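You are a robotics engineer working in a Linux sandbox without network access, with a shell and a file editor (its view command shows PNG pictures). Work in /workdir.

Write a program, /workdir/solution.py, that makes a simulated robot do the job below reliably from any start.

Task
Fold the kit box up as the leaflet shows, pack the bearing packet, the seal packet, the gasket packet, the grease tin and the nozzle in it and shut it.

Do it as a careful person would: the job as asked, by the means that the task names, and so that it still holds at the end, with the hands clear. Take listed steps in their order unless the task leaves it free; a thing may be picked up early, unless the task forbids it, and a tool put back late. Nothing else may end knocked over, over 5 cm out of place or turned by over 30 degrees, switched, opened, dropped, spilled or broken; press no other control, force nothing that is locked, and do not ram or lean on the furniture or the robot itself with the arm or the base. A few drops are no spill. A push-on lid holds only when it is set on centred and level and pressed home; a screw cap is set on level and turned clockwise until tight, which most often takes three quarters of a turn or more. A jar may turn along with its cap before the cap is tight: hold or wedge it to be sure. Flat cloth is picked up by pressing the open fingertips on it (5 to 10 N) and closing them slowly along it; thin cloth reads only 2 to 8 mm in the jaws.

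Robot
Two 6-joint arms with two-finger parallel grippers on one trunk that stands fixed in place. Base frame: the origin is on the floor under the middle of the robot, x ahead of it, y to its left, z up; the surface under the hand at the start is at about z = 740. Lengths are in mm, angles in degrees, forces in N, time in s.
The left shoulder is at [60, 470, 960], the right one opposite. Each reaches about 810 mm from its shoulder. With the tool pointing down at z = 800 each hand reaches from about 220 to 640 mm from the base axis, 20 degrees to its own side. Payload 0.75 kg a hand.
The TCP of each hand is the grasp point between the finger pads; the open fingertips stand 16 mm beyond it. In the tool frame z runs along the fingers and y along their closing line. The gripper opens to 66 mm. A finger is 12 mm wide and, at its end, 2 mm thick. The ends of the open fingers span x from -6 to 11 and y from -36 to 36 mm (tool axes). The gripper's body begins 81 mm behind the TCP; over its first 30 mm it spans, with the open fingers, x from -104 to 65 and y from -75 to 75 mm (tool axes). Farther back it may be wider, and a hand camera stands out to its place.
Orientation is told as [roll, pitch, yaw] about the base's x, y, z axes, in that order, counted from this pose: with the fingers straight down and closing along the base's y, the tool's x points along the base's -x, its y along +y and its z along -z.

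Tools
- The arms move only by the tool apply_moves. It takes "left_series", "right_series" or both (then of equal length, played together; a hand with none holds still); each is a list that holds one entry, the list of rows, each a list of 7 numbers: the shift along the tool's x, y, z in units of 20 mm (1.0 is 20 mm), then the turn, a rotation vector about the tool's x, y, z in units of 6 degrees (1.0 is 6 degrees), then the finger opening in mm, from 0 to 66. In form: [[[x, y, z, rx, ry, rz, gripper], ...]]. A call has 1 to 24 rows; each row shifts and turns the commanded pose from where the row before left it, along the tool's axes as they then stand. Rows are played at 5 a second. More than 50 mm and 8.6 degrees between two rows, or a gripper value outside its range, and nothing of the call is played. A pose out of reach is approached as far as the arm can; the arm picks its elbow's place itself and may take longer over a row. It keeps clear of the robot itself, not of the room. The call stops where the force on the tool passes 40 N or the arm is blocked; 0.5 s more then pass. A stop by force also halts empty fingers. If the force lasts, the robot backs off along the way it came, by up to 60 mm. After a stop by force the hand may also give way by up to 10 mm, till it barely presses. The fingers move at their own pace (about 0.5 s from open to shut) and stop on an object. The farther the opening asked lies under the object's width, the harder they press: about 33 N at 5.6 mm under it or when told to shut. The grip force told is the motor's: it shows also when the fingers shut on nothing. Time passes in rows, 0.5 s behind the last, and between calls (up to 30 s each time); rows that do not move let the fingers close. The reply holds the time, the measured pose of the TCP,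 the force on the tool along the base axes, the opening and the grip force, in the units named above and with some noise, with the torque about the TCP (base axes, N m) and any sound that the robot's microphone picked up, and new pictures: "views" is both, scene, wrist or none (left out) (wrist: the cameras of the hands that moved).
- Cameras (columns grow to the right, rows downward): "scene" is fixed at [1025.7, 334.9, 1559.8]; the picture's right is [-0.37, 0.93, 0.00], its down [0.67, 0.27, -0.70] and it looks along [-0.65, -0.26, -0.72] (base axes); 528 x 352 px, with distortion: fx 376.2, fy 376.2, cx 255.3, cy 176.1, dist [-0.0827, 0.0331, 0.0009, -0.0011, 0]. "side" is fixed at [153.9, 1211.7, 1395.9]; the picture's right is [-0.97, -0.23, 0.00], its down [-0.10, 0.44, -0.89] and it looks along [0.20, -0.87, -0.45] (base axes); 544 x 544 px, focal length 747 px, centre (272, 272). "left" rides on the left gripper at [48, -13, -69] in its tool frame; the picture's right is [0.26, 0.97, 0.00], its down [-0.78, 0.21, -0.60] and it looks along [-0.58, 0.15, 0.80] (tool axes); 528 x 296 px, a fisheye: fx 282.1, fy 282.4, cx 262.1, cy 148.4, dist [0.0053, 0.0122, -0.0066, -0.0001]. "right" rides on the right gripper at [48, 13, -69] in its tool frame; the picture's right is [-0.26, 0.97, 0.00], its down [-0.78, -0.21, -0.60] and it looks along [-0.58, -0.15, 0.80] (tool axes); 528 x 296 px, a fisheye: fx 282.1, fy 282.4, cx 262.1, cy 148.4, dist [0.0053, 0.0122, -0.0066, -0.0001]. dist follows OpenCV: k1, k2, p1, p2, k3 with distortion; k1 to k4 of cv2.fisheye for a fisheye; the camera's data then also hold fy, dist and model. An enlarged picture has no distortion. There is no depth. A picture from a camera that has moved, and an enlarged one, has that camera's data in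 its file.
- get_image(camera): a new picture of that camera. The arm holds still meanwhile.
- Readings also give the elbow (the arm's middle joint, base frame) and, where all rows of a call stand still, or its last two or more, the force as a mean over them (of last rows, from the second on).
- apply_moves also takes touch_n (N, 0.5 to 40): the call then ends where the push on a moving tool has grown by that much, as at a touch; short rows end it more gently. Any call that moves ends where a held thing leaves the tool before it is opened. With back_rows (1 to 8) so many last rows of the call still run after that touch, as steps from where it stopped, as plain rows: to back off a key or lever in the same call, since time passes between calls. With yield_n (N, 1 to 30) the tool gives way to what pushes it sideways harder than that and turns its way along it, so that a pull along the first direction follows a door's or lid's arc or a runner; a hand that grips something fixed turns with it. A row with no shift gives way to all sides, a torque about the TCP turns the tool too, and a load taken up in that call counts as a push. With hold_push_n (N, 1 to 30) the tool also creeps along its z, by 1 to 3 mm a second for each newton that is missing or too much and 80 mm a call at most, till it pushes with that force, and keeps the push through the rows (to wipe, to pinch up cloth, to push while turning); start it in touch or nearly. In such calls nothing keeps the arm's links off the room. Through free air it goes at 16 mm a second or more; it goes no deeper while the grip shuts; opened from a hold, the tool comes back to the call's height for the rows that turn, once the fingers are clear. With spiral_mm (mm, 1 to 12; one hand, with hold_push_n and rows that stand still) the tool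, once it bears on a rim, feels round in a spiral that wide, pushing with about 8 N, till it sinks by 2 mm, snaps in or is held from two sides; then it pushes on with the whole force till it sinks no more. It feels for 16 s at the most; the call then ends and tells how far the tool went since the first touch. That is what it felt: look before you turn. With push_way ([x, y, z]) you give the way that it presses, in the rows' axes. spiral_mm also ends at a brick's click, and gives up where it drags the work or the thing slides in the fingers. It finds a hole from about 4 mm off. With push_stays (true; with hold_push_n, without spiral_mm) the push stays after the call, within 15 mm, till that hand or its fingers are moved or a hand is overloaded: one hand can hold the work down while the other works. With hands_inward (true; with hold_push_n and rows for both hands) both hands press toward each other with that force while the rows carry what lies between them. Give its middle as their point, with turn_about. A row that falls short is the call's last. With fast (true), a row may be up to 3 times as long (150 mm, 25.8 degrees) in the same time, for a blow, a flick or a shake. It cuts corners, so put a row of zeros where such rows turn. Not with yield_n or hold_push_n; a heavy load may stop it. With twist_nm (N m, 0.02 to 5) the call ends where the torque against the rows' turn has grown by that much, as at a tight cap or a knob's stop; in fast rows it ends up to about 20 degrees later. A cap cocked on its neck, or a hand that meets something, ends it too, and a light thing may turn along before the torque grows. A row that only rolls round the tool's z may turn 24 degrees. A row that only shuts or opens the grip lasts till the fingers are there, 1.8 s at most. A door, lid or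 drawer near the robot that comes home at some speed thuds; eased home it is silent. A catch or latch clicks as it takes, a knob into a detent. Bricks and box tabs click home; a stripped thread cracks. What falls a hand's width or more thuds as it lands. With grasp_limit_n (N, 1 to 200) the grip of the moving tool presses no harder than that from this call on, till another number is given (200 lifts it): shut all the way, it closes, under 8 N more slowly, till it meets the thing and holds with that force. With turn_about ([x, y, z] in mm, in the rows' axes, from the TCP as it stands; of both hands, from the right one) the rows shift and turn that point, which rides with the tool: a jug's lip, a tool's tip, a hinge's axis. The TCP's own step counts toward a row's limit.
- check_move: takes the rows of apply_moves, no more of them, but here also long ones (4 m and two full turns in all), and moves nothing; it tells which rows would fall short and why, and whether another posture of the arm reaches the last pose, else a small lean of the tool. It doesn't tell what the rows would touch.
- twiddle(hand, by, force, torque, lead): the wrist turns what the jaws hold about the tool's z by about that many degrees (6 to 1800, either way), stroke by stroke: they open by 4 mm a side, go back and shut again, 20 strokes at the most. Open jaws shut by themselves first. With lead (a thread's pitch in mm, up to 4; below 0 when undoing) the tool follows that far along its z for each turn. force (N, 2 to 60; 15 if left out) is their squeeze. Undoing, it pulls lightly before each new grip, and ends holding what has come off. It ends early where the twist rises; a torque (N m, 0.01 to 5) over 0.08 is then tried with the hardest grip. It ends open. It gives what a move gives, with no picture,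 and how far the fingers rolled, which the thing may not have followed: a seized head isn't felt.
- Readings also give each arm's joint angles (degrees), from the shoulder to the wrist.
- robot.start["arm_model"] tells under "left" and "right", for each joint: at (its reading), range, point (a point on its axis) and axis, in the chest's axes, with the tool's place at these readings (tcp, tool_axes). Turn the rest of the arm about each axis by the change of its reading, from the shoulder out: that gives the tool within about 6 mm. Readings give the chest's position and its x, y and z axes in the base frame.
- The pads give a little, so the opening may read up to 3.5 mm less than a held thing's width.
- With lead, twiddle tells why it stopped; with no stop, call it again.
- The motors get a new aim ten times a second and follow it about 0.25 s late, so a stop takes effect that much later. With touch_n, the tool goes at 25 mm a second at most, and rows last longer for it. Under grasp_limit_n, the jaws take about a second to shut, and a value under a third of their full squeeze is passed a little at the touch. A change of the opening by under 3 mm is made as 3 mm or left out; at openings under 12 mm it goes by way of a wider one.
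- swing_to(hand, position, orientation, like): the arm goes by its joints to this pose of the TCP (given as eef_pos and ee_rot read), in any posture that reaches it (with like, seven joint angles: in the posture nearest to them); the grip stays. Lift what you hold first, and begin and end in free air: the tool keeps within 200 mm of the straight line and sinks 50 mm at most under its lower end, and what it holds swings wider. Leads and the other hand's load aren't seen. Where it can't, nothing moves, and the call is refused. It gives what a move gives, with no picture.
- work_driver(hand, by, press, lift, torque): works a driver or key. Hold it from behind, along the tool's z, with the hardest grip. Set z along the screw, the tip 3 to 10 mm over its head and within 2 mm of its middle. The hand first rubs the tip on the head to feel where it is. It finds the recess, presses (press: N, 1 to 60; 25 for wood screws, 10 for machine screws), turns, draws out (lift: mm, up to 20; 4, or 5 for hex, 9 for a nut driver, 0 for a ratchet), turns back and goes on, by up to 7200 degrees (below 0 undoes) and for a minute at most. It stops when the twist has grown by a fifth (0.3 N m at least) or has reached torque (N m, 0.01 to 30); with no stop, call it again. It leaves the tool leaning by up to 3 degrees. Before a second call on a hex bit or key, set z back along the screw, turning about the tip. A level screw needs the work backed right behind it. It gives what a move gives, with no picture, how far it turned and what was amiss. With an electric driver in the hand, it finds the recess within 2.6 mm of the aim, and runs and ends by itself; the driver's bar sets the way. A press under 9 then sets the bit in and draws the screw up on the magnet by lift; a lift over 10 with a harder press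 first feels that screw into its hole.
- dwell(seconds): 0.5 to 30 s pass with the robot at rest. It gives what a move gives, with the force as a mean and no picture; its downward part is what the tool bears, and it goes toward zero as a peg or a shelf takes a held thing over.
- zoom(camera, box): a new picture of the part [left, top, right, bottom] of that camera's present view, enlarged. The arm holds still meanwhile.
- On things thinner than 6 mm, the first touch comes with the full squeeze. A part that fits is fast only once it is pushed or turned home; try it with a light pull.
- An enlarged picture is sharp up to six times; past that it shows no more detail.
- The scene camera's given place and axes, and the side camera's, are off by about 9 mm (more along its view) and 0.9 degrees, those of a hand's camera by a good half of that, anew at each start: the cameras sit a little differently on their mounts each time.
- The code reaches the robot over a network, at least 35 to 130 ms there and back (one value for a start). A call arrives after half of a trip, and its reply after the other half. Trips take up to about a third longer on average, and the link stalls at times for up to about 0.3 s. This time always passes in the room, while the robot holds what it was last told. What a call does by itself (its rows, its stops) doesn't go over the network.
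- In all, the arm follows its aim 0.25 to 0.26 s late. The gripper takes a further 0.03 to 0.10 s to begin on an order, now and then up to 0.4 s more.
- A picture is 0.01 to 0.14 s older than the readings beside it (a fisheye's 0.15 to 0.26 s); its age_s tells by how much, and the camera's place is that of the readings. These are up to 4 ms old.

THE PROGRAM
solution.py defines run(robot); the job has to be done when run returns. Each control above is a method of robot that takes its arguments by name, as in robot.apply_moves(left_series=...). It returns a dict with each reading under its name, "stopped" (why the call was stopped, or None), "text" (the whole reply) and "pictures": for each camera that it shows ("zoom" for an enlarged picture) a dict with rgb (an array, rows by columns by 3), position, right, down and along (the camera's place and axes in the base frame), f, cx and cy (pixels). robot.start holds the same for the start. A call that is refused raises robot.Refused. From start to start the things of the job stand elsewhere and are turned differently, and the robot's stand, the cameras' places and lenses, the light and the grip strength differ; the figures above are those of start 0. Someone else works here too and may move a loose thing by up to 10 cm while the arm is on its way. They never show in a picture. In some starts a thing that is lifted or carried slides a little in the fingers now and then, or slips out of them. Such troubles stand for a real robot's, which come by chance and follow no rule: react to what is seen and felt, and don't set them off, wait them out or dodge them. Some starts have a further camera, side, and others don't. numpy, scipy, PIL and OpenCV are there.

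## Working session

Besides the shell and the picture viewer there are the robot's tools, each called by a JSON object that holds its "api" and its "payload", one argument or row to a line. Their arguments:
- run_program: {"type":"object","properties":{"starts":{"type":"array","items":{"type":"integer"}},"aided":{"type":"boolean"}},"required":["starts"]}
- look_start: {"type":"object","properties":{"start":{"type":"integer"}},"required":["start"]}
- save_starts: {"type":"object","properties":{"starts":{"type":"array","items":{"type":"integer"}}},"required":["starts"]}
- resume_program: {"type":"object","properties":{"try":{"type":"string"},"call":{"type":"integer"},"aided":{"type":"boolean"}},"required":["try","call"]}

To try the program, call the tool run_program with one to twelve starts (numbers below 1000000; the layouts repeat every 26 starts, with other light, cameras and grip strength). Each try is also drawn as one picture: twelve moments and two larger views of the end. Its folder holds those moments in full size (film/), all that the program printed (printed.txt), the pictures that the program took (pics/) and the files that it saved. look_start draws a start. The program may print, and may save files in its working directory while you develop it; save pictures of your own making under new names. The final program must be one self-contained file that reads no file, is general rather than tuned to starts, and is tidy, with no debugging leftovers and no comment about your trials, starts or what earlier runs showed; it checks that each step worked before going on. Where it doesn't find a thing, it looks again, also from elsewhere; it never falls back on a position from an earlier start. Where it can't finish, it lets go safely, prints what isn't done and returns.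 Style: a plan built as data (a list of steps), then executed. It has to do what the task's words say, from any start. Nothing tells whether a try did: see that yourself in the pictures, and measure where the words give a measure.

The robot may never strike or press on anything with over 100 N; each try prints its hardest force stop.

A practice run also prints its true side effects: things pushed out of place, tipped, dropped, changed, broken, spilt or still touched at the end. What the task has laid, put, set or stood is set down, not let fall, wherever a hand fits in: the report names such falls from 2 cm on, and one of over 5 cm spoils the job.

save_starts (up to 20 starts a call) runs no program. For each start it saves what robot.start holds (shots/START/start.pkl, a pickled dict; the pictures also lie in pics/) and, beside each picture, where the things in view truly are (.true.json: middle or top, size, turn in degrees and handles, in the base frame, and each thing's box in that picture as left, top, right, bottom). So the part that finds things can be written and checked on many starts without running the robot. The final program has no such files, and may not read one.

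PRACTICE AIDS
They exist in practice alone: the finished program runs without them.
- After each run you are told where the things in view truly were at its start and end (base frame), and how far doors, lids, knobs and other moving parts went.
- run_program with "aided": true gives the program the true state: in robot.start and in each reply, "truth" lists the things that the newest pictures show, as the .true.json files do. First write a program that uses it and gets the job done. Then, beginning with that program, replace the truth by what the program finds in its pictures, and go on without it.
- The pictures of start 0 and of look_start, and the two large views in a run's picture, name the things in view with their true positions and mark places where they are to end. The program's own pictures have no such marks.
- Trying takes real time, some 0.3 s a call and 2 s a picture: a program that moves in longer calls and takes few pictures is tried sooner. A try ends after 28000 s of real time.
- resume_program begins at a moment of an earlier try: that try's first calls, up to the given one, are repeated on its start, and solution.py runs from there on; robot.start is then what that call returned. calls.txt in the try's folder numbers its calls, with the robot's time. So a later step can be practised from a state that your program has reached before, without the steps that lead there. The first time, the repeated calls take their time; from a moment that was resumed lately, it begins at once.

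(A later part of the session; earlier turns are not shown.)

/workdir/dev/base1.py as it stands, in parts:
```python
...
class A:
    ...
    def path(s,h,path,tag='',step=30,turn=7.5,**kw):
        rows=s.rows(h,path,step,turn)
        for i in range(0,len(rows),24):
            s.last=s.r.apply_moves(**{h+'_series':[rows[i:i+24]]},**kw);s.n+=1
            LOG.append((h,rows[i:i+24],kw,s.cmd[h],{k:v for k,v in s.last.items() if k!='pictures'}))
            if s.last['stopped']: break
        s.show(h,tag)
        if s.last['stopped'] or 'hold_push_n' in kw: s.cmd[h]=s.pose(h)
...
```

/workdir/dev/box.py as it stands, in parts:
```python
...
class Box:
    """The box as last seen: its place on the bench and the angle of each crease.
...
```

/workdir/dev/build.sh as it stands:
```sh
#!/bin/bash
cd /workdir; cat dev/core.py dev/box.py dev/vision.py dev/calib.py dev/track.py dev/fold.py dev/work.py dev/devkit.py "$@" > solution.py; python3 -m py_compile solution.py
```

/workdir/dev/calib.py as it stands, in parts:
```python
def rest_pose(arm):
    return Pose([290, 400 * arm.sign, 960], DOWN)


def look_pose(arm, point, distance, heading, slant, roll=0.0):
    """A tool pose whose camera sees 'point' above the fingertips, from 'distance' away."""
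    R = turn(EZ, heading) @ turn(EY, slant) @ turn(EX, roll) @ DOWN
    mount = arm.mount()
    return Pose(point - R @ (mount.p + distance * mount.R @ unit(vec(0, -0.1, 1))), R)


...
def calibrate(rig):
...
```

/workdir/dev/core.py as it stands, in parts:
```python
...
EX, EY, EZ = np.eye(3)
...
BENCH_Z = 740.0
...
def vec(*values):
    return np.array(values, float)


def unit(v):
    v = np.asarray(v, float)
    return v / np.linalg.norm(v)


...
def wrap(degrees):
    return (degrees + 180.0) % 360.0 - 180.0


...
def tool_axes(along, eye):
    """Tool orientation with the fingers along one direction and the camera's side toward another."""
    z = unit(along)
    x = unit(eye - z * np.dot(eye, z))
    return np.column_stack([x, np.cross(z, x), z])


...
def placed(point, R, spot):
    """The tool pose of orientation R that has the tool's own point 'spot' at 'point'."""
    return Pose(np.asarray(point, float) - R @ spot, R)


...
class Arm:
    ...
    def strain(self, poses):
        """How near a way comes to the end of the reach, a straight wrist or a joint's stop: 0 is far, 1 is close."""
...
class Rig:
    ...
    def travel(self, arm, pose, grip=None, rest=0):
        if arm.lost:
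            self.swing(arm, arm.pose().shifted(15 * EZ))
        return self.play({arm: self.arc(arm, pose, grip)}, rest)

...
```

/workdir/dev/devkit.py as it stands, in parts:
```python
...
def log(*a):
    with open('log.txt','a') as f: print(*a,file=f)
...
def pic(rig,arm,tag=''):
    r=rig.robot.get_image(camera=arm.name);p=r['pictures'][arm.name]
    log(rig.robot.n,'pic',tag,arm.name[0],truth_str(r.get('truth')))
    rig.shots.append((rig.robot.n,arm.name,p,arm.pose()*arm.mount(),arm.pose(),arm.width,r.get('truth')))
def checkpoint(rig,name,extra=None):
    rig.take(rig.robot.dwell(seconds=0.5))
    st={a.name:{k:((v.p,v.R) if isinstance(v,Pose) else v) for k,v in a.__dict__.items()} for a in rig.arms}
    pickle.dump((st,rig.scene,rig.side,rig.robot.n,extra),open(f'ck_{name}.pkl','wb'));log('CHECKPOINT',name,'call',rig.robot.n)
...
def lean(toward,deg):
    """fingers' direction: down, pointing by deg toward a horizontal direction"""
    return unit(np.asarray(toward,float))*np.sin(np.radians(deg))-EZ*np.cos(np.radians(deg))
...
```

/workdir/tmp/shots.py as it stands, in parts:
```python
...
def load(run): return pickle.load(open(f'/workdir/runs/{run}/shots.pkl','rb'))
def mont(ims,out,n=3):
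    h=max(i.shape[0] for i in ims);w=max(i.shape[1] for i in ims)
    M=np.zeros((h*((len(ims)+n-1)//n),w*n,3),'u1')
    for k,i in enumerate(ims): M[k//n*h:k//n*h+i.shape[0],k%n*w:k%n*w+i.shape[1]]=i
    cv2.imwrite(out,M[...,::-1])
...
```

```bash
cd /workdir; cat > tmp/e.py <<'E'
ITEMS=['bearing packet','seal packet','gasket packet','grease tin','nozzle']
def experiment(rig):
    T={t['name']:t for t in rig.robot.truth}
    t0=time.time()
    place=calibrate(rig);log('place',place,'true',T['kit box']['centre'],wrap(T['kit box']['yaw']+180),time.time()-t0)
    checkpoint(rig,'cal',place)
    box=Box(place)
    for arm in rig.arms:
        for (x,y),hd in(((400,330),0),((620,330),-10),((420,480),20),((420,480),-60)):
            rig.travel(arm,look_pose(arm,vec(x,y*arm.sign,BENCH_Z),400,hd*arm.sign,-8),66,rest=1);pic(rig,arm,'survey')
        for n in ITEMS:
            if n in T and T[n]['centre'][1]*arm.sign>0:
                c=vec(*T[n]['centre']);aw=unit((c-arm.shoulder)*(1,1,0))
                for t in range(0,50,5):
                    p=placed(c+70*EZ-20*aw,tool_axes(lean(aw,t),-aw),np.zeros(3))
                    if arm.strain([p])<1: break
                rig.travel(arm,p,66,rest=1);pic(rig,arm,n)
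        rig.travel(arm,rest_pose(arm))
    log('time',time.time()-t0)
E
dev/build.sh tmp/e.py
```

```text
(no output)
```

{"api": "run_program", "payload": {
  "starts": [1,2,5,10,11,15,17,24],
  "aided": true
}}

```text
start 1: the program ran to its end; ended at 118 s after 59 calls; force stops 0; side effects: none; picture: runs/057_start1/film.png
truly, at the start (base frame, mm): kit box middle [414.0, 128.0, 741.0], turned -156.0 degrees; bearing packet middle [665.0, 352.0, 754.0], turned -160.0 degrees; kit box inside top [414.0, 127.0, 743.0], turned -156.0 degrees; seal packet middle [365.0, 356.0, 753.0], turned -67.0 degrees; gasket packet middle [541.0, 308.0, 749.0], turned -144.0 degrees; grease tin middle [656.0, -299.0, 751.0], turned -83.0 degrees; nozzle middle [434.0, -235.0, 755.0], turned -120.0 degrees; kit box inner wall middle [348.0, 273.0, 741.0], turned to 0.0 degrees (shut 90.0, open 0.0); kit box wall top middle [359.0, 249.0, 741.0], turned to -0.0 degrees (shut 90.0, open 0.0); kit box right back ear middle [357.0, -12.0, 741.0], turned to 0.0 degrees (shut 90.0, open 0.0); kit box front wall middle [370.0, 224.0, 741.0], turned to -0.0 degrees (shut 90.0, open 0.0); kit box right lid wing middle [409.0, -103.0, 741.0], turned to 0.0 degrees (shut 90.0, open 0.0); kit box left front ear middle [470.0, 272.0, 741.0], turned to -0.0 degrees (shut 90.0, open 0.0); kit box right side middle [313.0, 83.0, 741.0], turned to 0.0 degrees (shut 90.0, open 0.0); kit box right front ear middle [269.0, 181.0, 741.0], turned to -0.0 degrees (shut 90.0, open 0.0); kit box back wall middle [457.0, 33.0, 741.0], turned to -0.0 degrees (shut 90.0, open 0.0)
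truly, at the end (base frame, mm): kit box middle [414.0, 128.0, 741.0], turned -156.0 degrees; bearing packet middle [665.0, 352.0, 754.0], turned -160.0 degrees; kit box inside top [414.0, 127.0, 743.0], turned -156.0 degrees; seal packet middle [365.0, 356.0, 753.0], turned -67.0 degrees; gasket packet middle [541.0, 308.0, 749.0], turned -144.0 degrees; grease tin middle [656.0, -299.0, 751.0], turned -83.0 degrees; nozzle middle [434.0, -235.0, 755.0], turned -120.0 degrees; kit box inner wall middle [348.0, 273.0, 741.0], turned to 0.0 degrees (shut 90.0, open 0.0); kit box wall top middle [359.0, 249.0, 741.0], turned to -0.0 degrees (shut 90.0, open 0.0); kit box front wall middle [370.0, 224.0, 741.0], turned to -0.0 degrees (shut 90.0, open 0.0); kit box right front ear middle [269.0, 181.0, 741.0], turned to -0.0 degrees (shut 90.0, open 0.0); kit box left front ear middle [470.0, 272.0, 741.0], turned to -0.0 degrees (shut 90.0, open 0.0); kit box right side middle [313.0, 83.0, 741.0], turned to 0.0 degrees (shut 90.0, open 0.0); kit box left side middle [514.0, 174.0, 741.0], turned to 0.0 degrees (shut 90.0, open 0.0); kit box right lid wing middle [409.0, -103.0, 741.0], turned to 0.0 degrees (shut 90.0, open 0.0); kit box lid flap middle [538.0, -145.0, 741.0], turned to 0.0 degrees (shut 90.0, open 0.0)
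truly, parts that move: kit box inner wall turns from 90 (shut) to 0 (open) degrees: 0 at the start, 0 to 0 on the way, 0 at the end; kit box wall top turns from 90 (shut) to 0 (open) degrees: -0 at the start, -0 to -0 on the way, -0 at the end; kit box right back ear turns from 90 (shut) to 0 (open) degrees: 0 at the start, 0 to 0 on the way, 0 at the end; kit box front wall turns from 90 (shut) to 0 (open) degrees: -0 at the start, -0 to -0 on the way, -0 at the end; kit box right lid wing turns from 90 (shut) to 0 (open) degrees: 0 at the start, 0 to 0 on the way, 0 at the end; kit box left front ear turns from 90 (shut) to 0 (open) degrees: -0 at the start, -0 to -0 on the way, -0 at the end; kit box right side turns from 90 (shut) to 0 (open) degrees: 0 at the start, 0 to 0 on the way, 0 at the end; kit box right front ear turns from 90 (shut) to 0 (open) degrees: -0 at the start, -0 to -0 on the way, -0 at the end

start 2: the program ran to its end; ended at 111 s after 58 calls; force stops 0; side effects: none; picture: runs/057_start2/film.png
truly, at the start (base frame, mm): kit box middle [395.0, 45.0, 741.0], turned -156.0 degrees; bearing packet middle [448.0, 333.0, 754.0], turned 103.0 degrees; kit box inside top [396.0, 44.0, 743.0], turned -156.0 degrees; seal packet middle [535.0, 347.0, 753.0], turned -6.0 degrees; gasket packet middle [323.0, 309.0, 749.0], turned -157.0 degrees; grease tin middle [635.0, -231.0, 751.0], turned -159.0 degrees; nozzle middle [328.0, -231.0, 755.0], turned 135.0 degrees; kit box right side middle [294.0, 0.0, 741.0], turned to 0.0 degrees (shut 90.0, open 0.0); kit box right back ear middle [338.0, -95.0, 741.0], turned to 0.0 degrees (shut 90.0, open 0.0); kit box left front ear middle [451.0, 188.0, 741.0], turned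 to -0.0 degrees (shut 90.0, open 0.0); kit box inner wall middle [329.0, 190.0, 741.0], turned to 0.0 degrees (shut 90.0, open 0.0); kit box back wall middle [438.0, -51.0, 741.0], turned to -0.0 degrees (shut 90.0, open 0.0); kit box wall top middle [340.0, 166.0, 741.0], turned to -0.0 degrees (shut 90.0, open 0.0); kit box right front ear middle [250.0, 98.0, 741.0], turned to -0.0 degrees (shut 90.0, open 0.0); kit box right lid wing middle [389.0, -186.0, 741.0], turned to 0.0 degrees (shut 90.0, open 0.0); kit box front wall middle [351.0, 141.0, 741.0], turned to -0.0 degrees (shut 90.0, open 0.0)
truly, at the end (base frame, mm): kit box middle [395.0, 45.0, 741.0], turned -156.0 degrees; bearing packet middle [448.0, 333.0, 754.0], turned 103.0 degrees; kit box inside top [396.0, 44.0, 743.0], turned -156.0 degrees; seal packet middle [535.0, 347.0, 753.0], turned -6.0 degrees; gasket packet middle [323.0, 309.0, 749.0], turned -157.0 degrees; grease tin middle [599.0, -325.0, 751.0], turned -159.0 degrees; nozzle middle [328.0, -231.0, 755.0], turned 135.0 degrees; kit box inner wall middle [329.0, 190.0, 741.0], turned to 0.0 degrees (shut 90.0, open 0.0); kit box right lid wing middle [389.0, -186.0, 741.0], turned to 0.0 degrees (shut 90.0, open 0.0); kit box wall top middle [340.0, 166.0, 741.0], turned to -0.0 degrees (shut 90.0, open 0.0); kit box left front ear middle [451.0, 188.0, 741.0], turned to -0.0 degrees (shut 90.0, open 0.0); kit box front wall middle [351.0, 141.0, 741.0], turned to -0.0 degrees (shut 90.0, open 0.0); kit box lid flap middle [519.0, -229.0, 741.0], turned to 0.0 degrees (shut 90.0, open 0.0); kit box right back ear middle [338.0, -95.0, 741.0], turned to 0.0 degrees (shut 90.0, open 0.0); kit box right front ear middle [250.0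, 98.0, 741.0], turned to -0.0 degrees (shut 90.0, open 0.0); kit box lid middle [479.0, -142.0, 741.0], turned to 0.0 degrees (shut 90.0, open 0.0)
truly, parts that move: kit box right side turns from 90 (shut) to 0 (open) degrees: 0 at the start, 0 to 0 on the way, 0 at the end; kit box right back ear turns from 90 (shut) to 0 (open) degrees: 0 at the start, 0 to 0 on the way, 0 at the end; kit box left front ear turns from 90 (shut) to 0 (open) degrees: -0 at the start, -0 to -0 on the way, -0 at the end; kit box inner wall turns from 90 (shut) to 0 (open) degrees: 0 at the start, 0 to 0 on the way, 0 at the end; kit box back wall turns from 90 (shut) to 0 (open) degrees: -0 at the start, -0 to -0 on the way, -0 at the end; kit box wall top turns from 90 (shut) to 0 (open) degrees: -0 at the start, -0 to -0 on the way, -0 at the end; kit box right front ear turns from 90 (shut) to 0 (open) degrees: -0 at the start, -0 to -0 on the way, -0 at the end; kit box right lid wing turns from 90 (shut) to 0 (open) degrees: 0 at the start, 0 to 0 on the way, 0 at the end

start 5: the program ran to its end; ended at 118 s after 58 calls; force stops 0; side effects: none; picture: runs/057_start5/film.png
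truly, at the start (base frame, mm): kit box middle [472.0, 83.0, 741.0], turned -176.0 degrees; bearing packet middle [448.0, 432.0, 754.0], turned 118.0 degrees; kit box inside top [473.0, 81.0, 743.0], turned -176.0 degrees; seal packet middle [708.0, 240.0, 753.0], turned -50.0 degrees; gasket packet middle [370.0, 349.0, 749.0], turned -18.0 degrees; grease tin middle [381.0, -286.0, 751.0], turned -176.0 degrees; nozzle middle [606.0, -236.0, 755.0], turned -124.0 degrees; kit box inner wall middle [461.0, 241.0, 741.0], turned to 0.0 degrees (shut 90.0, open 0.0); kit box wall top middle [463.0, 214.0, 741.0], turned to -0.0 degrees (shut 90.0, open 0.0); kit box front wall middle [465.0, 188.0, 741.0], turned to -0.0 degrees (shut 90.0, open 0.0); kit box right front ear middle [355.0, 182.0, 741.0], turned to -0.0 degrees (shut 90.0, open 0.0); kit box left front ear middle [574.0, 198.0, 741.0], turned to -0.0 degrees (shut 90.0, open 0.0); kit box right side middle [363.0, 75.0, 741.0], turned to 0.0 degrees (shut 90.0, open 0.0); kit box left side middle [582.0, 91.0, 741.0], turned to 0.0 degrees (shut 90.0, open 0.0); kit box right back ear middle [370.0, -30.0, 741.0], turned to 0.0 degrees (shut 90.0, open 0.0); kit box right lid wing middle [388.0, -132.0, 741.0], turned to 0.0 degrees (shut 90.0, open 0.0)
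truly, at the end (base frame, mm): kit box middle [472.0, 83.0, 741.0], turned -176.0 degrees; bearing packet middle [448.0, 432.0, 754.0], turned 118.0 degrees; kit box inside top [473.0, 81.0, 743.0], turned -176.0 degrees; seal packet middle [708.0, 240.0, 753.0], turned -50.0 degrees; gasket packet middle [370.0, 349.0, 749.0], turned -18.0 degrees; grease tin middle [381.0, -286.0, 751.0], turned -176.0 degrees; nozzle middle [606.0, -236.0, 755.0], turned -124.0 degrees; kit box right front ear middle [355.0, 182.0, 741.0], turned to -0.0 degrees (shut 90.0, open 0.0); kit box inner wall middle [461.0, 241.0, 741.0], turned to 0.0 degrees (shut 90.0, open 0.0); kit box wall top middle [463.0, 214.0, 741.0], turned to -0.0 degrees (shut 90.0, open 0.0); kit box lid flap middle [494.0, -217.0, 741.0], turned to 0.0 degrees (shut 90.0, open 0.0); kit box front wall middle [465.0, 188.0, 741.0], turned to -0.0 degrees (shut 90.0, open 0.0); kit box right lid wing middle [388.0, -132.0, 741.0], turned to 0.0 degrees (shut 90.0, open 0.0); kit box right side middle [363.0, 75.0, 741.0], turned to 0.0 degrees (shut 90.0, open 0.0); kit box lid middle [487.0, -122.0, 741.0], turned to 0.0 degrees (shut 90.0, open 0.0); kit box left front ear middle [574.0, 198.0, 741.0], turned to -0.0 degrees (shut 90.0, open 0.0)
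truly, parts that move: kit box inner wall turns from 90 (shut) to 0 (open) degrees: 0 at the start, 0 to 0 on the way, 0 at the end; kit box wall top turns from 90 (shut) to 0 (open) degrees: -0 at the start, -0 to -0 on the way, -0 at the end; kit box front wall turns from 90 (shut) to 0 (open) degrees: -0 at the start, -0 to -0 on the way, -0 at the end; kit box right front ear turns from 90 (shut) to 0 (open) degrees: -0 at the start, -0 to -0 on the way, -0 at the end; kit box left front ear turns from 90 (shut) to 0 (open) degrees: -0 at the start, -0 to -0 on the way, -0 at the end; kit box right side turns from 90 (shut) to 0 (open) degrees: 0 at the start, 0 to 0 on the way, 0 at the end; kit box left side turns from 90 (shut) to 0 (open) degrees: 0 at the start, 0 to 0 on the way, 0 at the end; kit box right back ear turns from 90 (shut) to 0 (open) degrees: 0 at the start, 0 to 0 on the way, 0 at the end

start 10: the program ran to its end; ended at 108 s after 59 calls; force stops 0; side effects: none; picture: runs/057_start10/film.png
truly, at the start (base frame, mm): kit box middle [354.0, 15.0, 741.0], turned 141.0 degrees; bearing packet middle [295.0, 320.0, 754.0], turned 11.0 degrees; kit box inside top [353.0, 14.0, 743.0], turned 141.0 degrees; seal packet middle [542.0, 386.0, 753.0], turned -61.0 degrees; gasket packet middle [466.0, 311.0, 749.0], turned -26.0 degrees; grease tin middle [468.0, -243.0, 751.0], turned 179.0 degrees; nozzle middle [434.0, -328.0, 755.0], turned 122.0 degrees; kit box left back ear middle [374.0, -136.0, 741.0], turned to 0.0 degrees (shut 90.0, open 0.0); kit box back wall middle [288.0, -67.0, 741.0], turned to -0.0 degrees (shut 90.0, open 0.0); kit box left lid wing middle [301.0, -210.0, 741.0], turned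 to 0.0 degrees (shut 90.0, open 0.0); kit box lid middle [225.0, -145.0, 741.0], turned to -0.0 degrees (shut 90.0, open 0.0); kit box left side middle [440.0, -54.0, 741.0], turned to 0.0 degrees (shut 90.0, open 0.0); kit box right back ear middle [203.0, 3.0, 741.0], turned to 0.0 degrees (shut 90.0, open 0.0); kit box right lid wing middle [145.0, -84.0, 741.0], turned to 0.0 degrees (shut 90.0, open 0.0); kit box lid flap middle [165.0, -219.0, 741.0], turned to 0.0 degrees (shut 90.0, open 0.0); kit box right front ear middle [336.0, 168.0, 741.0], turned to -0.0 degrees (shut 90.0, open 0.0)
truly, at the end (base frame, mm): kit box middle [354.0, 15.0, 741.0], turned 141.0 degrees; bearing packet middle [295.0, 320.0, 754.0], turned 11.0 degrees; kit box inside top [353.0, 14.0, 743.0], turned 141.0 degrees; seal packet middle [542.0, 386.0, 753.0], turned -61.0 degrees; gasket packet middle [466.0, 311.0, 749.0], turned -26.0 degrees; grease tin middle [468.0, -243.0, 751.0], turned 179.0 degrees; nozzle middle [434.0, -328.0, 755.0], turned 122.0 degrees; kit box left lid wing middle [301.0, -210.0, 741.0], turned to 0.0 degrees (shut 90.0, open 0.0); kit box lid flap middle [165.0, -219.0, 741.0], turned to 0.0 degrees (shut 90.0, open 0.0); kit box right front ear middle [336.0, 168.0, 741.0], turned to -0.0 degrees (shut 90.0, open 0.0); kit box lid middle [225.0, -145.0, 741.0], turned to -0.0 degrees (shut 90.0, open 0.0); kit box left back ear middle [374.0, -136.0, 741.0], turned to 0.0 degrees (shut 90.0, open 0.0); kit box inner wall middle [454.0, 138.0, 741.0], turned to -0.0 degrees (shut 90.0, open 0.0); kit box right side middle [269.0, 84.0, 741.0], turned to 0.0 degrees (shut 90.0, open 0.0); kit box wall top middle [438.0, 118.0, 741.0], turned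 to -0.0 degrees (shut 90.0, open 0.0); kit box back wall middle [288.0, -67.0, 741.0], turned to -0.0 degrees (shut 90.0, open 0.0)
truly, parts that move: kit box left back ear turns from 90 (shut) to 0 (open) degrees: 0 at the start, 0 to 0 on the way, 0 at the end; kit box back wall turns from 90 (shut) to 0 (open) degrees: -0 at the start, -0 to -0 on the way, -0 at the end; kit box left lid wing turns from 90 (shut) to 0 (open) degrees: 0 at the start, 0 to 0 on the way, 0 at the end; kit box lid turns from 90 (shut) to 0 (open) degrees: -0 at the start, -0 to -0 on the way, -0 at the end; kit box left side turns from 90 (shut) to 0 (open) degrees: 0 at the start, 0 to 0 on the way, 0 at the end; kit box right back ear turns from 90 (shut) to 0 (open) degrees: 0 at the start, 0 to 0 on the way, 0 at the end; kit box right lid wing turns from 90 (shut) to 0 (open) degrees: 0 at the start, 0 to 0 on the way, 0 at the end; kit box lid flap turns from 90 (shut) to 0 (open) degrees: 0 at the start, 0 to 0 on the way, 0 at the end

start 11: the program ran to its end; ended at 112 s after 59 calls; force stops 0; side effects: none; picture: runs/057_start11/film.png
truly, at the start (base frame, mm): kit box middle [427.0, 133.0, 741.0], turned -164.0 degrees; bearing packet middle [450.0, 354.0, 754.0], turned 106.0 degrees; kit box inside top [428.0, 132.0, 743.0], turned -164.0 degrees; seal packet middle [593.0, 314.0, 753.0], turned -76.0 degrees; gasket packet middle [666.0, 351.0, 749.0], turned 122.0 degrees; grease tin middle [291.0, -223.0, 751.0], turned 92.0 degrees; nozzle middle [391.0, -281.0, 755.0], turned -132.0 degrees; kit box right back ear middle [350.0, 3.0, 741.0], turned to 0.0 degrees (shut 90.0, open 0.0); kit box right lid wing middle [388.0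, -94.0, 741.0], turned to 0.0 degrees (shut 90.0, open 0.0); kit box wall top middle [391.0, 261.0, 741.0], turned to -0.0 degrees (shut 90.0, open 0.0); kit box inner wall middle [384.0, 286.0, 741.0], turned to 0.0 degrees (shut 90.0, open 0.0); kit box front wall middle [398.0, 235.0, 741.0], turned to -0.0 degrees (shut 90.0, open 0.0); kit box back wall middle [456.0, 32.0, 741.0], turned to -0.0 degrees (shut 90.0, open 0.0); kit box left front ear middle [504.0, 267.0, 741.0], turned to -0.0 degrees (shut 90.0, open 0.0); kit box lid middle [483.0, -64.0, 741.0], turned to 0.0 degrees (shut 90.0, open 0.0); kit box right side middle [321.0, 103.0, 741.0], turned to 0.0 degrees (shut 90.0, open 0.0)
truly, at the end (base frame, mm): kit box middle [427.0, 133.0, 741.0], turned -164.0 degrees; bearing packet middle [450.0, 354.0, 754.0], turned 106.0 degrees; kit box inside top [428.0, 132.0, 743.0], turned -164.0 degrees; seal packet middle [593.0, 314.0, 753.0], turned -76.0 degrees; gasket packet middle [666.0, 351.0, 749.0], turned 122.0 degrees; grease tin middle [291.0, -223.0, 751.0], turned 92.0 degrees; nozzle middle [391.0, -281.0, 755.0], turned -132.0 degrees; kit box inner wall middle [384.0, 286.0, 741.0], turned to 0.0 degrees (shut 90.0, open 0.0); kit box wall top middle [391.0, 261.0, 741.0], turned to -0.0 degrees (shut 90.0, open 0.0); kit box right front ear middle [292.0, 207.0, 741.0], turned to -0.0 degrees (shut 90.0, open 0.0); kit box front wall middle [398.0, 235.0, 741.0], turned to -0.0 degrees (shut 90.0, open 0.0); kit box left front ear middle [504.0, 267.0, 741.0], turned to -0.0 degrees (shut 90.0, open 0.0); kit box right side middle [321.0, 103.0, 741.0], turned to 0.0 degrees (shut 90.0, open 0.0); kit box right lid wing middle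 [388.0, -94.0, 741.0], turned to 0.0 degrees (shut 90.0, open 0.0); kit box lid flap middle [509.0, -156.0, 741.0], turned to 0.0 degrees (shut 90.0, open 0.0); kit box left side middle [533.0, 163.0, 741.0], turned to 0.0 degrees (shut 90.0, open 0.0)
truly, parts that move: kit box right back ear turns from 90 (shut) to 0 (open) degrees: 0 at the start, 0 to 0 on the way, 0 at the end; kit box right lid wing turns from 90 (shut) to 0 (open) degrees: 0 at the start, 0 to 0 on the way, 0 at the end; kit box wall top turns from 90 (shut) to 0 (open) degrees: -0 at the start, -0 to -0 on the way, -0 at the end; kit box inner wall turns from 90 (shut) to 0 (open) degrees: 0 at the start, 0 to 0 on the way, 0 at the end; kit box front wall turns from 90 (shut) to 0 (open) degrees: -0 at the start, -0 to -0 on the way, -0 at the end; kit box back wall turns from 90 (shut) to 0 (open) degrees: -0 at the start, -0 to -0 on the way, -0 at the end; kit box left front ear turns from 90 (shut) to 0 (open) degrees: -0 at the start, -0 to -0 on the way, -0 at the end; kit box lid turns from 90 (shut) to 0 (open) degrees: 0 at the start, 0 to 0 on the way, 0 at the end

start 15: the program ran to its end; ended at 110 s after 58 calls; force stops 0; side effects: none; picture: runs/057_start15/film.png
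truly, at the start (base frame, mm): kit box middle [408.0, 25.0, 741.0], turned -37.0 degrees; bearing packet middle [299.0, 398.0, 754.0], turned -152.0 degrees; kit box inside top [409.0, 26.0, 743.0], turned -37.0 degrees; seal packet middle [346.0, 284.0, 753.0], turned 7.0 degrees; gasket packet middle [464.0, 389.0, 749.0], turned -166.0 degrees; grease tin middle [456.0, -274.0, 751.0], turned 39.0 degrees; nozzle middle [368.0, -249.0, 755.0], turned -167.0 degrees; kit box front wall middle [344.0, -59.0, 741.0], turned to -0.0 degrees (shut 90.0, open 0.0); kit box wall top middle [328.0, -81.0, 741.0], turned to -0.0 degrees (shut 90.0, open 0.0); kit box inner wall middle [312.0, -102.0, 741.0], turned to 0.0 degrees (shut 90.0, open 0.0); kit box right front ear middle [431.0, -127.0, 741.0], turned to -0.0 degrees (shut 90.0, open 0.0); kit box left front ear middle [255.0, 6.0, 741.0], turned to -0.0 degrees (shut 90.0, open 0.0); kit box left back ear middle [383.0, 175.0, 741.0], turned to 0.0 degrees (shut 90.0, open 0.0); kit box right side middle [495.0, -42.0, 741.0], turned to 0.0 degrees (shut 90.0, open 0.0); kit box left lid wing middle [454.0, 251.0, 741.0], turned to 0.0 degrees (shut 90.0, open 0.0); kit box left side middle [320.0, 91.0, 741.0], turned to 0.0 degrees (shut 90.0, open 0.0)
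truly, at the end (base frame, mm): kit box middle [408.0, 25.0, 741.0], turned -37.0 degrees; bearing packet middle [299.0, 398.0, 754.0], turned -152.0 degrees; kit box inside top [409.0, 26.0, 743.0], turned -37.0 degrees; seal packet middle [346.0, 284.0, 753.0], turned 7.0 degrees; gasket packet middle [464.0, 389.0, 749.0], turned -166.0 degrees; grease tin middle [456.0, -274.0, 751.0], turned 39.0 degrees; nozzle middle [368.0, -249.0, 755.0], turned -167.0 degrees; kit box left lid wing middle [454.0, 251.0, 741.0], turned to 0.0 degrees (shut 90.0, open 0.0); kit box left back ear middle [383.0, 175.0, 741.0], turned to 0.0 degrees (shut 90.0, open 0.0); kit box inner wall middle [312.0, -102.0, 741.0], turned to 0.0 degrees (shut 90.0, open 0.0); kit box right front ear middle [431.0, -127.0, 741.0], turned to -0.0 degrees (shut 90.0, open 0.0); kit box left side middle [320.0, 91.0, 741.0], turned to 0.0 degrees (shut 90.0, open 0.0); kit box lid middle [532.0, 188.0, 741.0], turned to 0.0 degrees (shut 90.0, open 0.0); kit box wall top middle [328.0, -81.0, 741.0], turned to -0.0 degrees (shut 90.0, open 0.0); kit box lid flap middle [589.0, 265.0, 741.0], turned to 0.0 degrees (shut 90.0, open 0.0); kit box back wall middle [471.0, 109.0, 741.0], turned to -0.0 degrees (shut 90.0, open 0.0)
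truly, parts that move: kit box front wall turns from 90 (shut) to 0 (open) degrees: -0 at the start, -0 to -0 on the way, -0 at the end; kit box wall top turns from 90 (shut) to 0 (open) degrees: -0 at the start, -0 to -0 on the way, -0 at the end; kit box inner wall turns from 90 (shut) to 0 (open) degrees: 0 at the start, 0 to 0 on the way, 0 at the end; kit box right front ear turns from 90 (shut) to 0 (open) degrees: -0 at the start, -0 to -0 on the way, -0 at the end; kit box left front ear turns from 90 (shut) to 0 (open) degrees: -0 at the start, -0 to -0 on the way, -0 at the end; kit box left back ear turns from 90 (shut) to 0 (open) degrees: 0 at the start, 0 to 0 on the way, 0 at the end; kit box right side turns from 90 (shut) to 0 (open) degrees: 0 at the start, 0 to 0 on the way, 0 at the end; kit box left lid wing turns from 90 (shut) to 0 (open) degrees: 0 at the start, 0 to 0 on the way, 0 at the end

start 17: the program ran to its end; ended at 113 s after 59 calls; force stops 0; side effects: none; picture: runs/057_start17/film.png
truly, at the start (base frame, mm): kit box middle [476.0, -178.0, 741.0], turned -7.0 degrees; bearing packet middle [448.0, 353.0, 754.0], turned -79.0 degrees; kit box inside top [476.0, -176.0, 743.0], turned -7.0 degrees; seal packet middle [646.0, 195.0, 753.0], turned 106.0 degrees; gasket packet middle [737.0, 253.0, 749.0], turned -147.0 degrees; grease tin middle [371.0, -440.0, 751.0], turned 45.0 degrees; nozzle middle [446.0, -493.0, 755.0], turned 159.0 degrees; kit box left lid wing middle [401.0, 41.0, 741.0], turned to 0.0 degrees (shut 90.0, open 0.0); kit box left side middle [367.0, -165.0, 741.0], turned to 0.0 degrees (shut 90.0, open 0.0); kit box left back ear middle [379.0, -61.0, 741.0], turned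 to 0.0 degrees (shut 90.0, open 0.0); kit box lid flap middle [511.0, 121.0, 741.0], turned to 0.0 degrees (shut 90.0, open 0.0); kit box lid middle [500.0, 26.0, 741.0], turned to 0.0 degrees (shut 90.0, open 0.0); kit box left front ear middle [354.0, -271.0, 741.0], turned to -0.0 degrees (shut 90.0, open 0.0); kit box back wall middle [489.0, -73.0, 741.0], turned to -0.0 degrees (shut 90.0, open 0.0); kit box front wall middle [464.0, -282.0, 741.0], turned to -0.0 degrees (shut 90.0, open 0.0); kit box wall top middle [461.0, -309.0, 741.0], turned to -0.0 degrees (shut 90.0, open 0.0)
truly, at the end (base frame, mm): kit box middle [476.0, -178.0, 741.0], turned -7.0 degrees; bearing packet middle [448.0, 353.0, 754.0], turned -79.0 degrees; kit box inside top [476.0, -176.0, 743.0], turned -7.0 degrees; seal packet middle [646.0, 195.0, 753.0], turned 106.0 degrees; gasket packet middle [737.0, 253.0, 749.0], turned -147.0 degrees; grease tin middle [371.0, -440.0, 751.0], turned 45.0 degrees; nozzle middle [446.0, -493.0, 755.0], turned 159.0 degrees; kit box left front ear middle [354.0, -271.0, 741.0], turned to -0.0 degrees (shut 90.0, open 0.0); kit box inner wall middle [458.0, -335.0, 741.0], turned to 0.0 degrees (shut 90.0, open 0.0); kit box wall top middle [461.0, -309.0, 741.0], turned to -0.0 degrees (shut 90.0, open 0.0); kit box front wall middle [464.0, -282.0, 741.0], turned to -0.0 degrees (shut 90.0, open 0.0); kit box left side middle [367.0, -165.0, 741.0], turned to 0.0 degrees (shut 90.0, open 0.0); kit box right front ear middle [573.0, -297.0, 741.0], turned to -0.0 degrees (shut 90.0, open 0.0); kit box left back ear middle [379.0, -61.0, 741.0], turned to 0.0 degrees (shut 90.0, open 0.0); kit box lid flap middle [511.0, 121.0, 741.0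], turned to 0.0 degrees (shut 90.0, open 0.0); kit box right side middle [586.0, -190.0, 741.0], turned to 0.0 degrees (shut 90.0, open 0.0)
truly, parts that move: kit box left lid wing turns from 90 (shut) to 0 (open) degrees: 0 at the start, 0 to 0 on the way, 0 at the end; kit box left side turns from 90 (shut) to 0 (open) degrees: 0 at the start, 0 to 0 on the way, 0 at the end; kit box left back ear turns from 90 (shut) to 0 (open) degrees: 0 at the start, 0 to 0 on the way, 0 at the end; kit box lid flap turns from 90 (shut) to 0 (open) degrees: 0 at the start, 0 to 0 on the way, 0 at the end; kit box lid turns from 90 (shut) to 0 (open) degrees: 0 at the start, 0 to 0 on the way, 0 at the end; kit box left front ear turns from 90 (shut) to 0 (open) degrees: -0 at the start, -0 to -0 on the way, -0 at the end; kit box back wall turns from 90 (shut) to 0 (open) degrees: -0 at the start, -0 to -0 on the way, -0 at the end; kit box front wall turns from 90 (shut) to 0 (open) degrees: -0 at the start, -0 to -0 on the way, -0 at the end

start 24: the program ran to its end; ended at 113 s after 60 calls; force stops 0; side effects: none; picture: runs/057_start24/film.png
truly, at the start (base frame, mm): kit box middle [345.0, 45.0, 741.0], turned 156.0 degrees; bearing packet middle [283.0, 408.0, 754.0], turned -10.0 degrees; kit box inside top [345.0, 43.0, 743.0], turned 156.0 degrees; seal packet middle [368.0, 389.0, 753.0], turned -48.0 degrees; gasket packet middle [482.0, 331.0, 749.0], turned 25.0 degrees; grease tin middle [336.0, -327.0, 751.0], turned -10.0 degrees; nozzle middle [459.0, -208.0, 755.0], turned 45.0 degrees; kit box back wall middle [303.0, -52.0, 741.0], turned to -0.0 degrees (shut 90.0, open 0.0); kit box left back ear middle [404.0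, -95.0, 741.0], turned to 0.0 degrees (shut 90.0, open 0.0); kit box lid middle [263.0, -143.0, 741.0], turned to -0.0 degrees (shut 90.0, open 0.0); kit box left lid wing middle [354.0, -186.0, 741.0], turned to 0.0 degrees (shut 90.0, open 0.0); kit box left side middle [446.0, 1.0, 741.0], turned to 0.0 degrees (shut 90.0, open 0.0); kit box right back ear middle [203.0, -7.0, 741.0], turned to 0.0 degrees (shut 90.0, open 0.0); kit box right lid wing middle [170.0, -106.0, 741.0], turned to 0.0 degrees (shut 90.0, open 0.0); kit box right side middle [244.0, 89.0, 741.0], turned to 0.0 degrees (shut 90.0, open 0.0); kit box inner wall middle [409.0, 190.0, 741.0], turned to 0.0 degrees (shut 90.0, open 0.0)
truly, at the end (base frame, mm): kit box middle [345.0, 45.0, 741.0], turned 156.0 degrees; bearing packet middle [283.0, 408.0, 754.0], turned -10.0 degrees; kit box inside top [345.0, 43.0, 743.0], turned 156.0 degrees; seal packet middle [368.0, 389.0, 753.0], turned -48.0 degrees; gasket packet middle [482.0, 331.0, 749.0], turned 25.0 degrees; grease tin middle [336.0, -327.0, 751.0], turned -10.0 degrees; nozzle middle [459.0, -208.0, 755.0], turned 45.0 degrees; kit box lid flap middle [225.0, -231.0, 741.0], turned to 0.0 degrees (shut 90.0, open 0.0); kit box right front ear middle [287.0, 187.0, 741.0], turned to -0.0 degrees (shut 90.0, open 0.0); kit box left lid wing middle [354.0, -186.0, 741.0], turned to 0.0 degrees (shut 90.0, open 0.0); kit box inner wall middle [409.0, 190.0, 741.0], turned to 0.0 degrees (shut 90.0, open 0.0); kit box lid middle [263.0, -143.0, 741.0], turned to -0.0 degrees (shut 90.0, open 0.0); kit box wall top middle [398.0, 166.0, 741.0], turned to -0.0 degrees (shut 90.0, open 0.0); kit box front wall middle [387.0, 141.0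, 741.0], turned to -0.0 degrees (shut 90.0, open 0.0); kit box right lid wing middle [170.0, -106.0, 741.0], turned to 0.0 degrees (shut 90.0, open 0.0); kit box right side middle [244.0, 89.0, 741.0], turned to 0.0 degrees (shut 90.0, open 0.0)
truly, parts that move: kit box back wall turns from 90 (shut) to 0 (open) degrees: -0 at the start, -0 to -0 on the way, -0 at the end; kit box left back ear turns from 90 (shut) to 0 (open) degrees: 0 at the start, 0 to 0 on the way, 0 at the end; kit box lid turns from 90 (shut) to 0 (open) degrees: -0 at the start, -0 to -0 on the way, -0 at the end; kit box left lid wing turns from 90 (shut) to 0 (open) degrees: 0 at the start, 0 to 0 on the way, 0 at the end; kit box left side turns from 90 (shut) to 0 (open) degrees: 0 at the start, 0 to 0 on the way, 0 at the end; kit box right back ear turns from 90 (shut) to 0 (open) degrees: 0 at the start, 0 to 0 on the way, 0 at the end; kit box right lid wing turns from 90 (shut) to 0 (open) degrees: 0 at the start, 0 to 0 on the way, 0 at the end; kit box right side turns from 90 (shut) to 0 (open) degrees: 0 at the start, 0 to 0 on the way, 0 at the end
```

```bash
cd /workdir; ls runs | tail -8; for d in runs/057*; do echo $d; grep -E '^(blank|fingers|place|time|left|right|Trace|.*Error|.*Failed|   !!)' $d/log.txt | cut -c1-170; grep ^look $d/log.txt | awk -F'[][]' '{printf "%s|", $3}'; echo; done
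```

```text
057_start1
057_start10
057_start11
057_start15
057_start17
057_start2
057_start24
057_start5
runs/057_start1
blank [424.5  98.9  24. ] 0.86004865
fingers [  2.1  -5.5 -10.6   0.2  -0.   -0.3] 1.0
left [411.3 132.2  24.8] [0.0, -0.13, 0.21, -1.03, 1.14, 3.43, 2.03, -4.99, -10.52, 0.44, -0.01, -0.2, 0.04, 0.04, 0.08, -0.01, 0.06, 0.15] 0.44482587777486005
fingers [-2.2 -1.4 -7.9  0.1 -0.2 -0. ] 1.0
right [413.5 132.8  25.3] [0.85, 0.22, -0.08, -0.8, -2.2, 5.21, -2.04, -1.21, -7.93, 0.19, -0.21, -0.0, 0.03, -0.02, 0.1, 0.02, 0.07, 0.05] 0.6291104523970154
place [413.5 132.8  25.3] true [414.0, 128.0, 741.0] 24.0 54.08286929130554
time 96.04816675186157
 264 0.81 | 228 0.83 | 194 0.8 | 247 0.77 | 260 0.8 | 181 0.76 | 206 0.77 | 209 0.85 | 171 0.6 | 208 0.65 | 182 0.68 | 156 0.88 |
runs/057_start10
blank [347.1   8.4 -39. ] 0.86238587
fingers [-2.1  3.1  2.5 -0.3  0.4 -0.8] 1.0
left [356.4  12.5 -39.4] [0.0, -0.03, -0.44, 1.2, -0.54, 0.58, -2.16, 3.77, 2.48, -0.0, 0.42, -0.64, 0.01, -0.01, 0.0, 0.07, 0.04, 0.09] 0.8403164228844862
fingers [  5.   -0.3 -10.4   0.1  -0.   -0.1] 1.0
   !! 27 right hand out of reach, approached as far as the arm can: row 9 (row 9: the arm would meet the robot's body; short by 5.0 mm and 
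right [358.3  13.7 -39.2] [-0.19, -0.41, 0.22, 0.83, -1.04, -0.79, 5.27, -0.52, -10.21, -0.07, -0.2, -0.16, 0.0, -0.02, -0.01, 0.12, 0.02, 0.06] 0.721281820734951
place [358.3  13.7 -39.2] true [354.0, 15.0, 741.0] -39.0 56.71628499031067
time 94.16904592514038
 195 0.83 | 194 0.69 | 193 0.78 | 154 0.52 | 188 0.76 | 141 0.66 | 168 0.53 | 185 0.62 | 175 0.74 | 156 0.59 | 150 0.59 | 121 0.71 |
runs/057_start11
blank [428.9 135.6  15. ] 0.9267836
fingers [ 4.3  3.9 -4.2 -0.4  0.1  0.1] 1.0
left [432.4 140.3  16.5] [0.0, -0.22, 0.6, -2.57, -0.91, 3.65, 4.25, 4.04, -4.07, -0.39, 0.09, 0.09, 0.04, 0.06, 0.18, -0.03, 0.11, 0.11] 0.4533680593955303
fingers [-5.7  0.3 -2.  -0.4 -0.1  0.2] 1.0
right [428.1 134.9  15.9] [-0.83, 0.23, -0.61, 2.34, 0.64, 2.33, -5.7, 0.11, -2.09, -0.54, -0.07, 0.11, 0.01, 0.01, 0.03, 0.05, 0.06, 0.04] 0.42285509217438655
place [428.1 134.9  15.9] true [427.0, 133.0, 741.0] 16.0 53.25225067138672
time 92.15405082702637
 248 0.77 | 233 0.8 | 222 0.8 | 256 0.78 | 235 0.71 | 153 0.71 | 199 0.85 | 221 0.75 | 214 0.69 | 196 0.64 | 168 0.66 | 165 0.83 |
runs/057_start15
blank [399.9  11.4 144. ] 0.9106476
fingers [ 1.3  4.2  1.  -0.4  0.   0.2] 1.0
left [407.3  29.7 143.3] [0.0, 0.09, -0.07, -1.75, 1.35, -1.18, 1.26, 4.44, 0.84, -0.25, 0.12, 0.28, 0.01, -0.01, 0.07, -0.0, 0.06, 0.07] 0.42619535457678615
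fingers [-4.1 -2.7  5.5 -0.3 -0.4  0.2] 1.0
right [403.6  25.3 142.9] [0.85, 0.34, -0.45, -2.17, 1.29, 2.45, -4.19, -2.8, 5.53, -0.36, -0.42, 0.19, 0.05, 0.06, 0.08, -0.04, 0.07, 0.12] 0.4064985181807635
place [403.6  25.3 142.9] true [408.0, 25.0, 741.0] 143.0 54.85049605369568
time 92.11841535568237
 215 0.76 | 204 0.82 | 202 0.63 | 190 0.58 | 198 0.7 | 176 0.84 | 209 0.82 | 281 0.76 | 215 0.88 | 219 0.67 | 255 0.68 | 176 0.65 |
runs/057_start17
blank [ 469.7 -163.6  174. ] 0.55641055
fingers [-11.1   1.3  15.4  -0.7  -0.    0.1] 0.9838709677419355
left [ 466.3 -183.1  172.7] [0.01, -0.11, -0.1, 1.92, 0.94, 0.01, -11.14, 1.24, 15.29, -0.65, 0.04, 0.13, 0.02, 0.01, 0.09, 0.11, 0.09, 0.09] 0.6824782294887105
fingers [-1.2 -0.   3.1 -0.  -0.2  0.2] 1.0
right [ 478.9 -174.9  173.7] [0.02, 0.2, -0.33, 0.69, -0.91, 0.28, -1.06, -0.41, 3.08, -0.15, -0.29, 0.1, 0.03, 0.06, 0.08, -0.01, 0.07, 0.13] 0.5381766960097288
place [ 478.9 -174.9  173.7] true [476.0, -178.0, 741.0] 173.0 55.74284625053406
time 95.12478923797607
 214 0.86 | 198 0.54 | 246 0.67 | 221 0.67 | 172 0.61 | 177 0.72 | 275 0.77 | 237 0.84 | 246 0.84 | 284 0.83 | 221 0.81 | 138 0.64 |
runs/057_start2
blank [415.5  59.9  24. ] 0.52080435
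fingers [-2.1  4.3  4.7 -0.3 -0.1  0. ] 1.0
left [395.9  45.7  24.5] [0.0, -0.05, 0.07, -0.33, -0.17, 0.53, -2.11, 4.56, 4.78, -0.16, -0.06, 0.1, 0.04, 0.06, 0.12, 0.04, 0.07, 0.17] 0.4248076889941063
fingers [ 2.   6.1 -4.1 -0.1 -0.1  0. ] 1.0
right [395.   44.5  24.4] [0.08, -0.0, -0.05, -0.44, 0.08, 0.44, 2.2, 5.93, -4.29, -0.18, -0.2, -0.03, -0.02, 0.02, 0.13, 0.04, 0.13, 0.05] 0.5605464094781052
place [395.   44.5  24.4] true [395.0, 45.0, 741.0] 24.0 57.651060342788696
time 96.32919120788574
 257 0.83 | 304 0.86 | 193 0.87 | 281 0.83 | 295 0.88 | 170 0.74 | 208 0.74 | 207 0.83 | 155 0.58 | 168 0.56 | 181 0.72 | 168 0.93 |
runs/057_start24
blank [325.1  49.4 -21. ] 0.40968418
fingers [ 7.6  0.   4.7 -0.3 -0.2  0.1] 1.0
left [344.9  42.5 -23.8] [0.0, -0.2, 0.27, 1.48, -1.24, 0.01, 7.82, 0.24, 4.84, -0.17, -0.4, 0.15, 0.04, 0.0, 0.04, -0.02, 0.05, 0.09] 0.5194962147522149
fingers [ 0.7  0.1  3.5 -0.2  0.2  0.6] 1.0
right [347.8  42.6 -23.3] [0.87, 0.16, -0.44, -2.77, -0.61, 2.52, 0.55, 0.01, 3.36, -0.43, 0.21, 0.46, 0.06, -0.0, -0.05, 0.12, 0.02, 0.08] 0.6345061034247665
place [347.8  42.6 -23.3] true [345.0, 45.0, 741.0] -24.0 57.20339560508728
time 95.72118496894836
 234 0.81 | 227 0.78 | 221 0.73 | 130 0.56 | 174 0.76 | 153 0.58 | 218 0.7 | 176 0.61 | 168 0.69 | 215 0.7 | 198 0.62 | 127 0.82 |
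runs/057_start5
blank [482.3 104.9   3. ] 0.8507091
fingers [ 5.5  0.1 -3.9 -0.1 -0.2 -0.1] 1.0
left [467.3  79.8   3.8] [0.0, -0.21, 0.32, 0.87, 0.54, 1.25, 5.56, 0.75, -3.78, 0.11, -0.37, 0.04, 0.02, 0.04, 0.07, -0.01, 0.06, 0.15] 0.3963241987343758
fingers [-7.9 -1.9  6.4  0.  -0.2 -0. ] 0.967741935483871
right [471.   83.9   4.3] [-0.68, -0.47, 0.49, 1.98, -0.37, -4.6, -7.94, -2.09, 6.13, -0.08, -0.05, -0.07, -0.0, 0.01, 0.03, 0.06, 0.09, 0.02] 0.5529211524039868
place [471.   83.9   4.3] true [472.0, 83.0, 741.0] 4.0 54.51349139213562
time 96.7562620639801
 208 0.8 | 234 0.82 | 237 0.8 | 269 0.84 | 205 0.81 | 156 0.68 | 230 0.8 | 212 0.72 | 202 0.64 | 218 0.7 | 173 0.64 | 175 0.79 |
```

```bash
cd /workdir
python3 - <<'E'
import sys;sys.path.insert(0,'tmp')
from shots import *
ims=[]
for run,ks in(('057_start5',(0,1,5,7,11,12)),('057_start11',(4,6,11)),('057_start17',(1,6,12))):
    L=load(run)
    for k in ks: ims.append(L[k][2]['rgb'])
mont(ims,'tmp/m.png')
E
```

```text
(no output)
```

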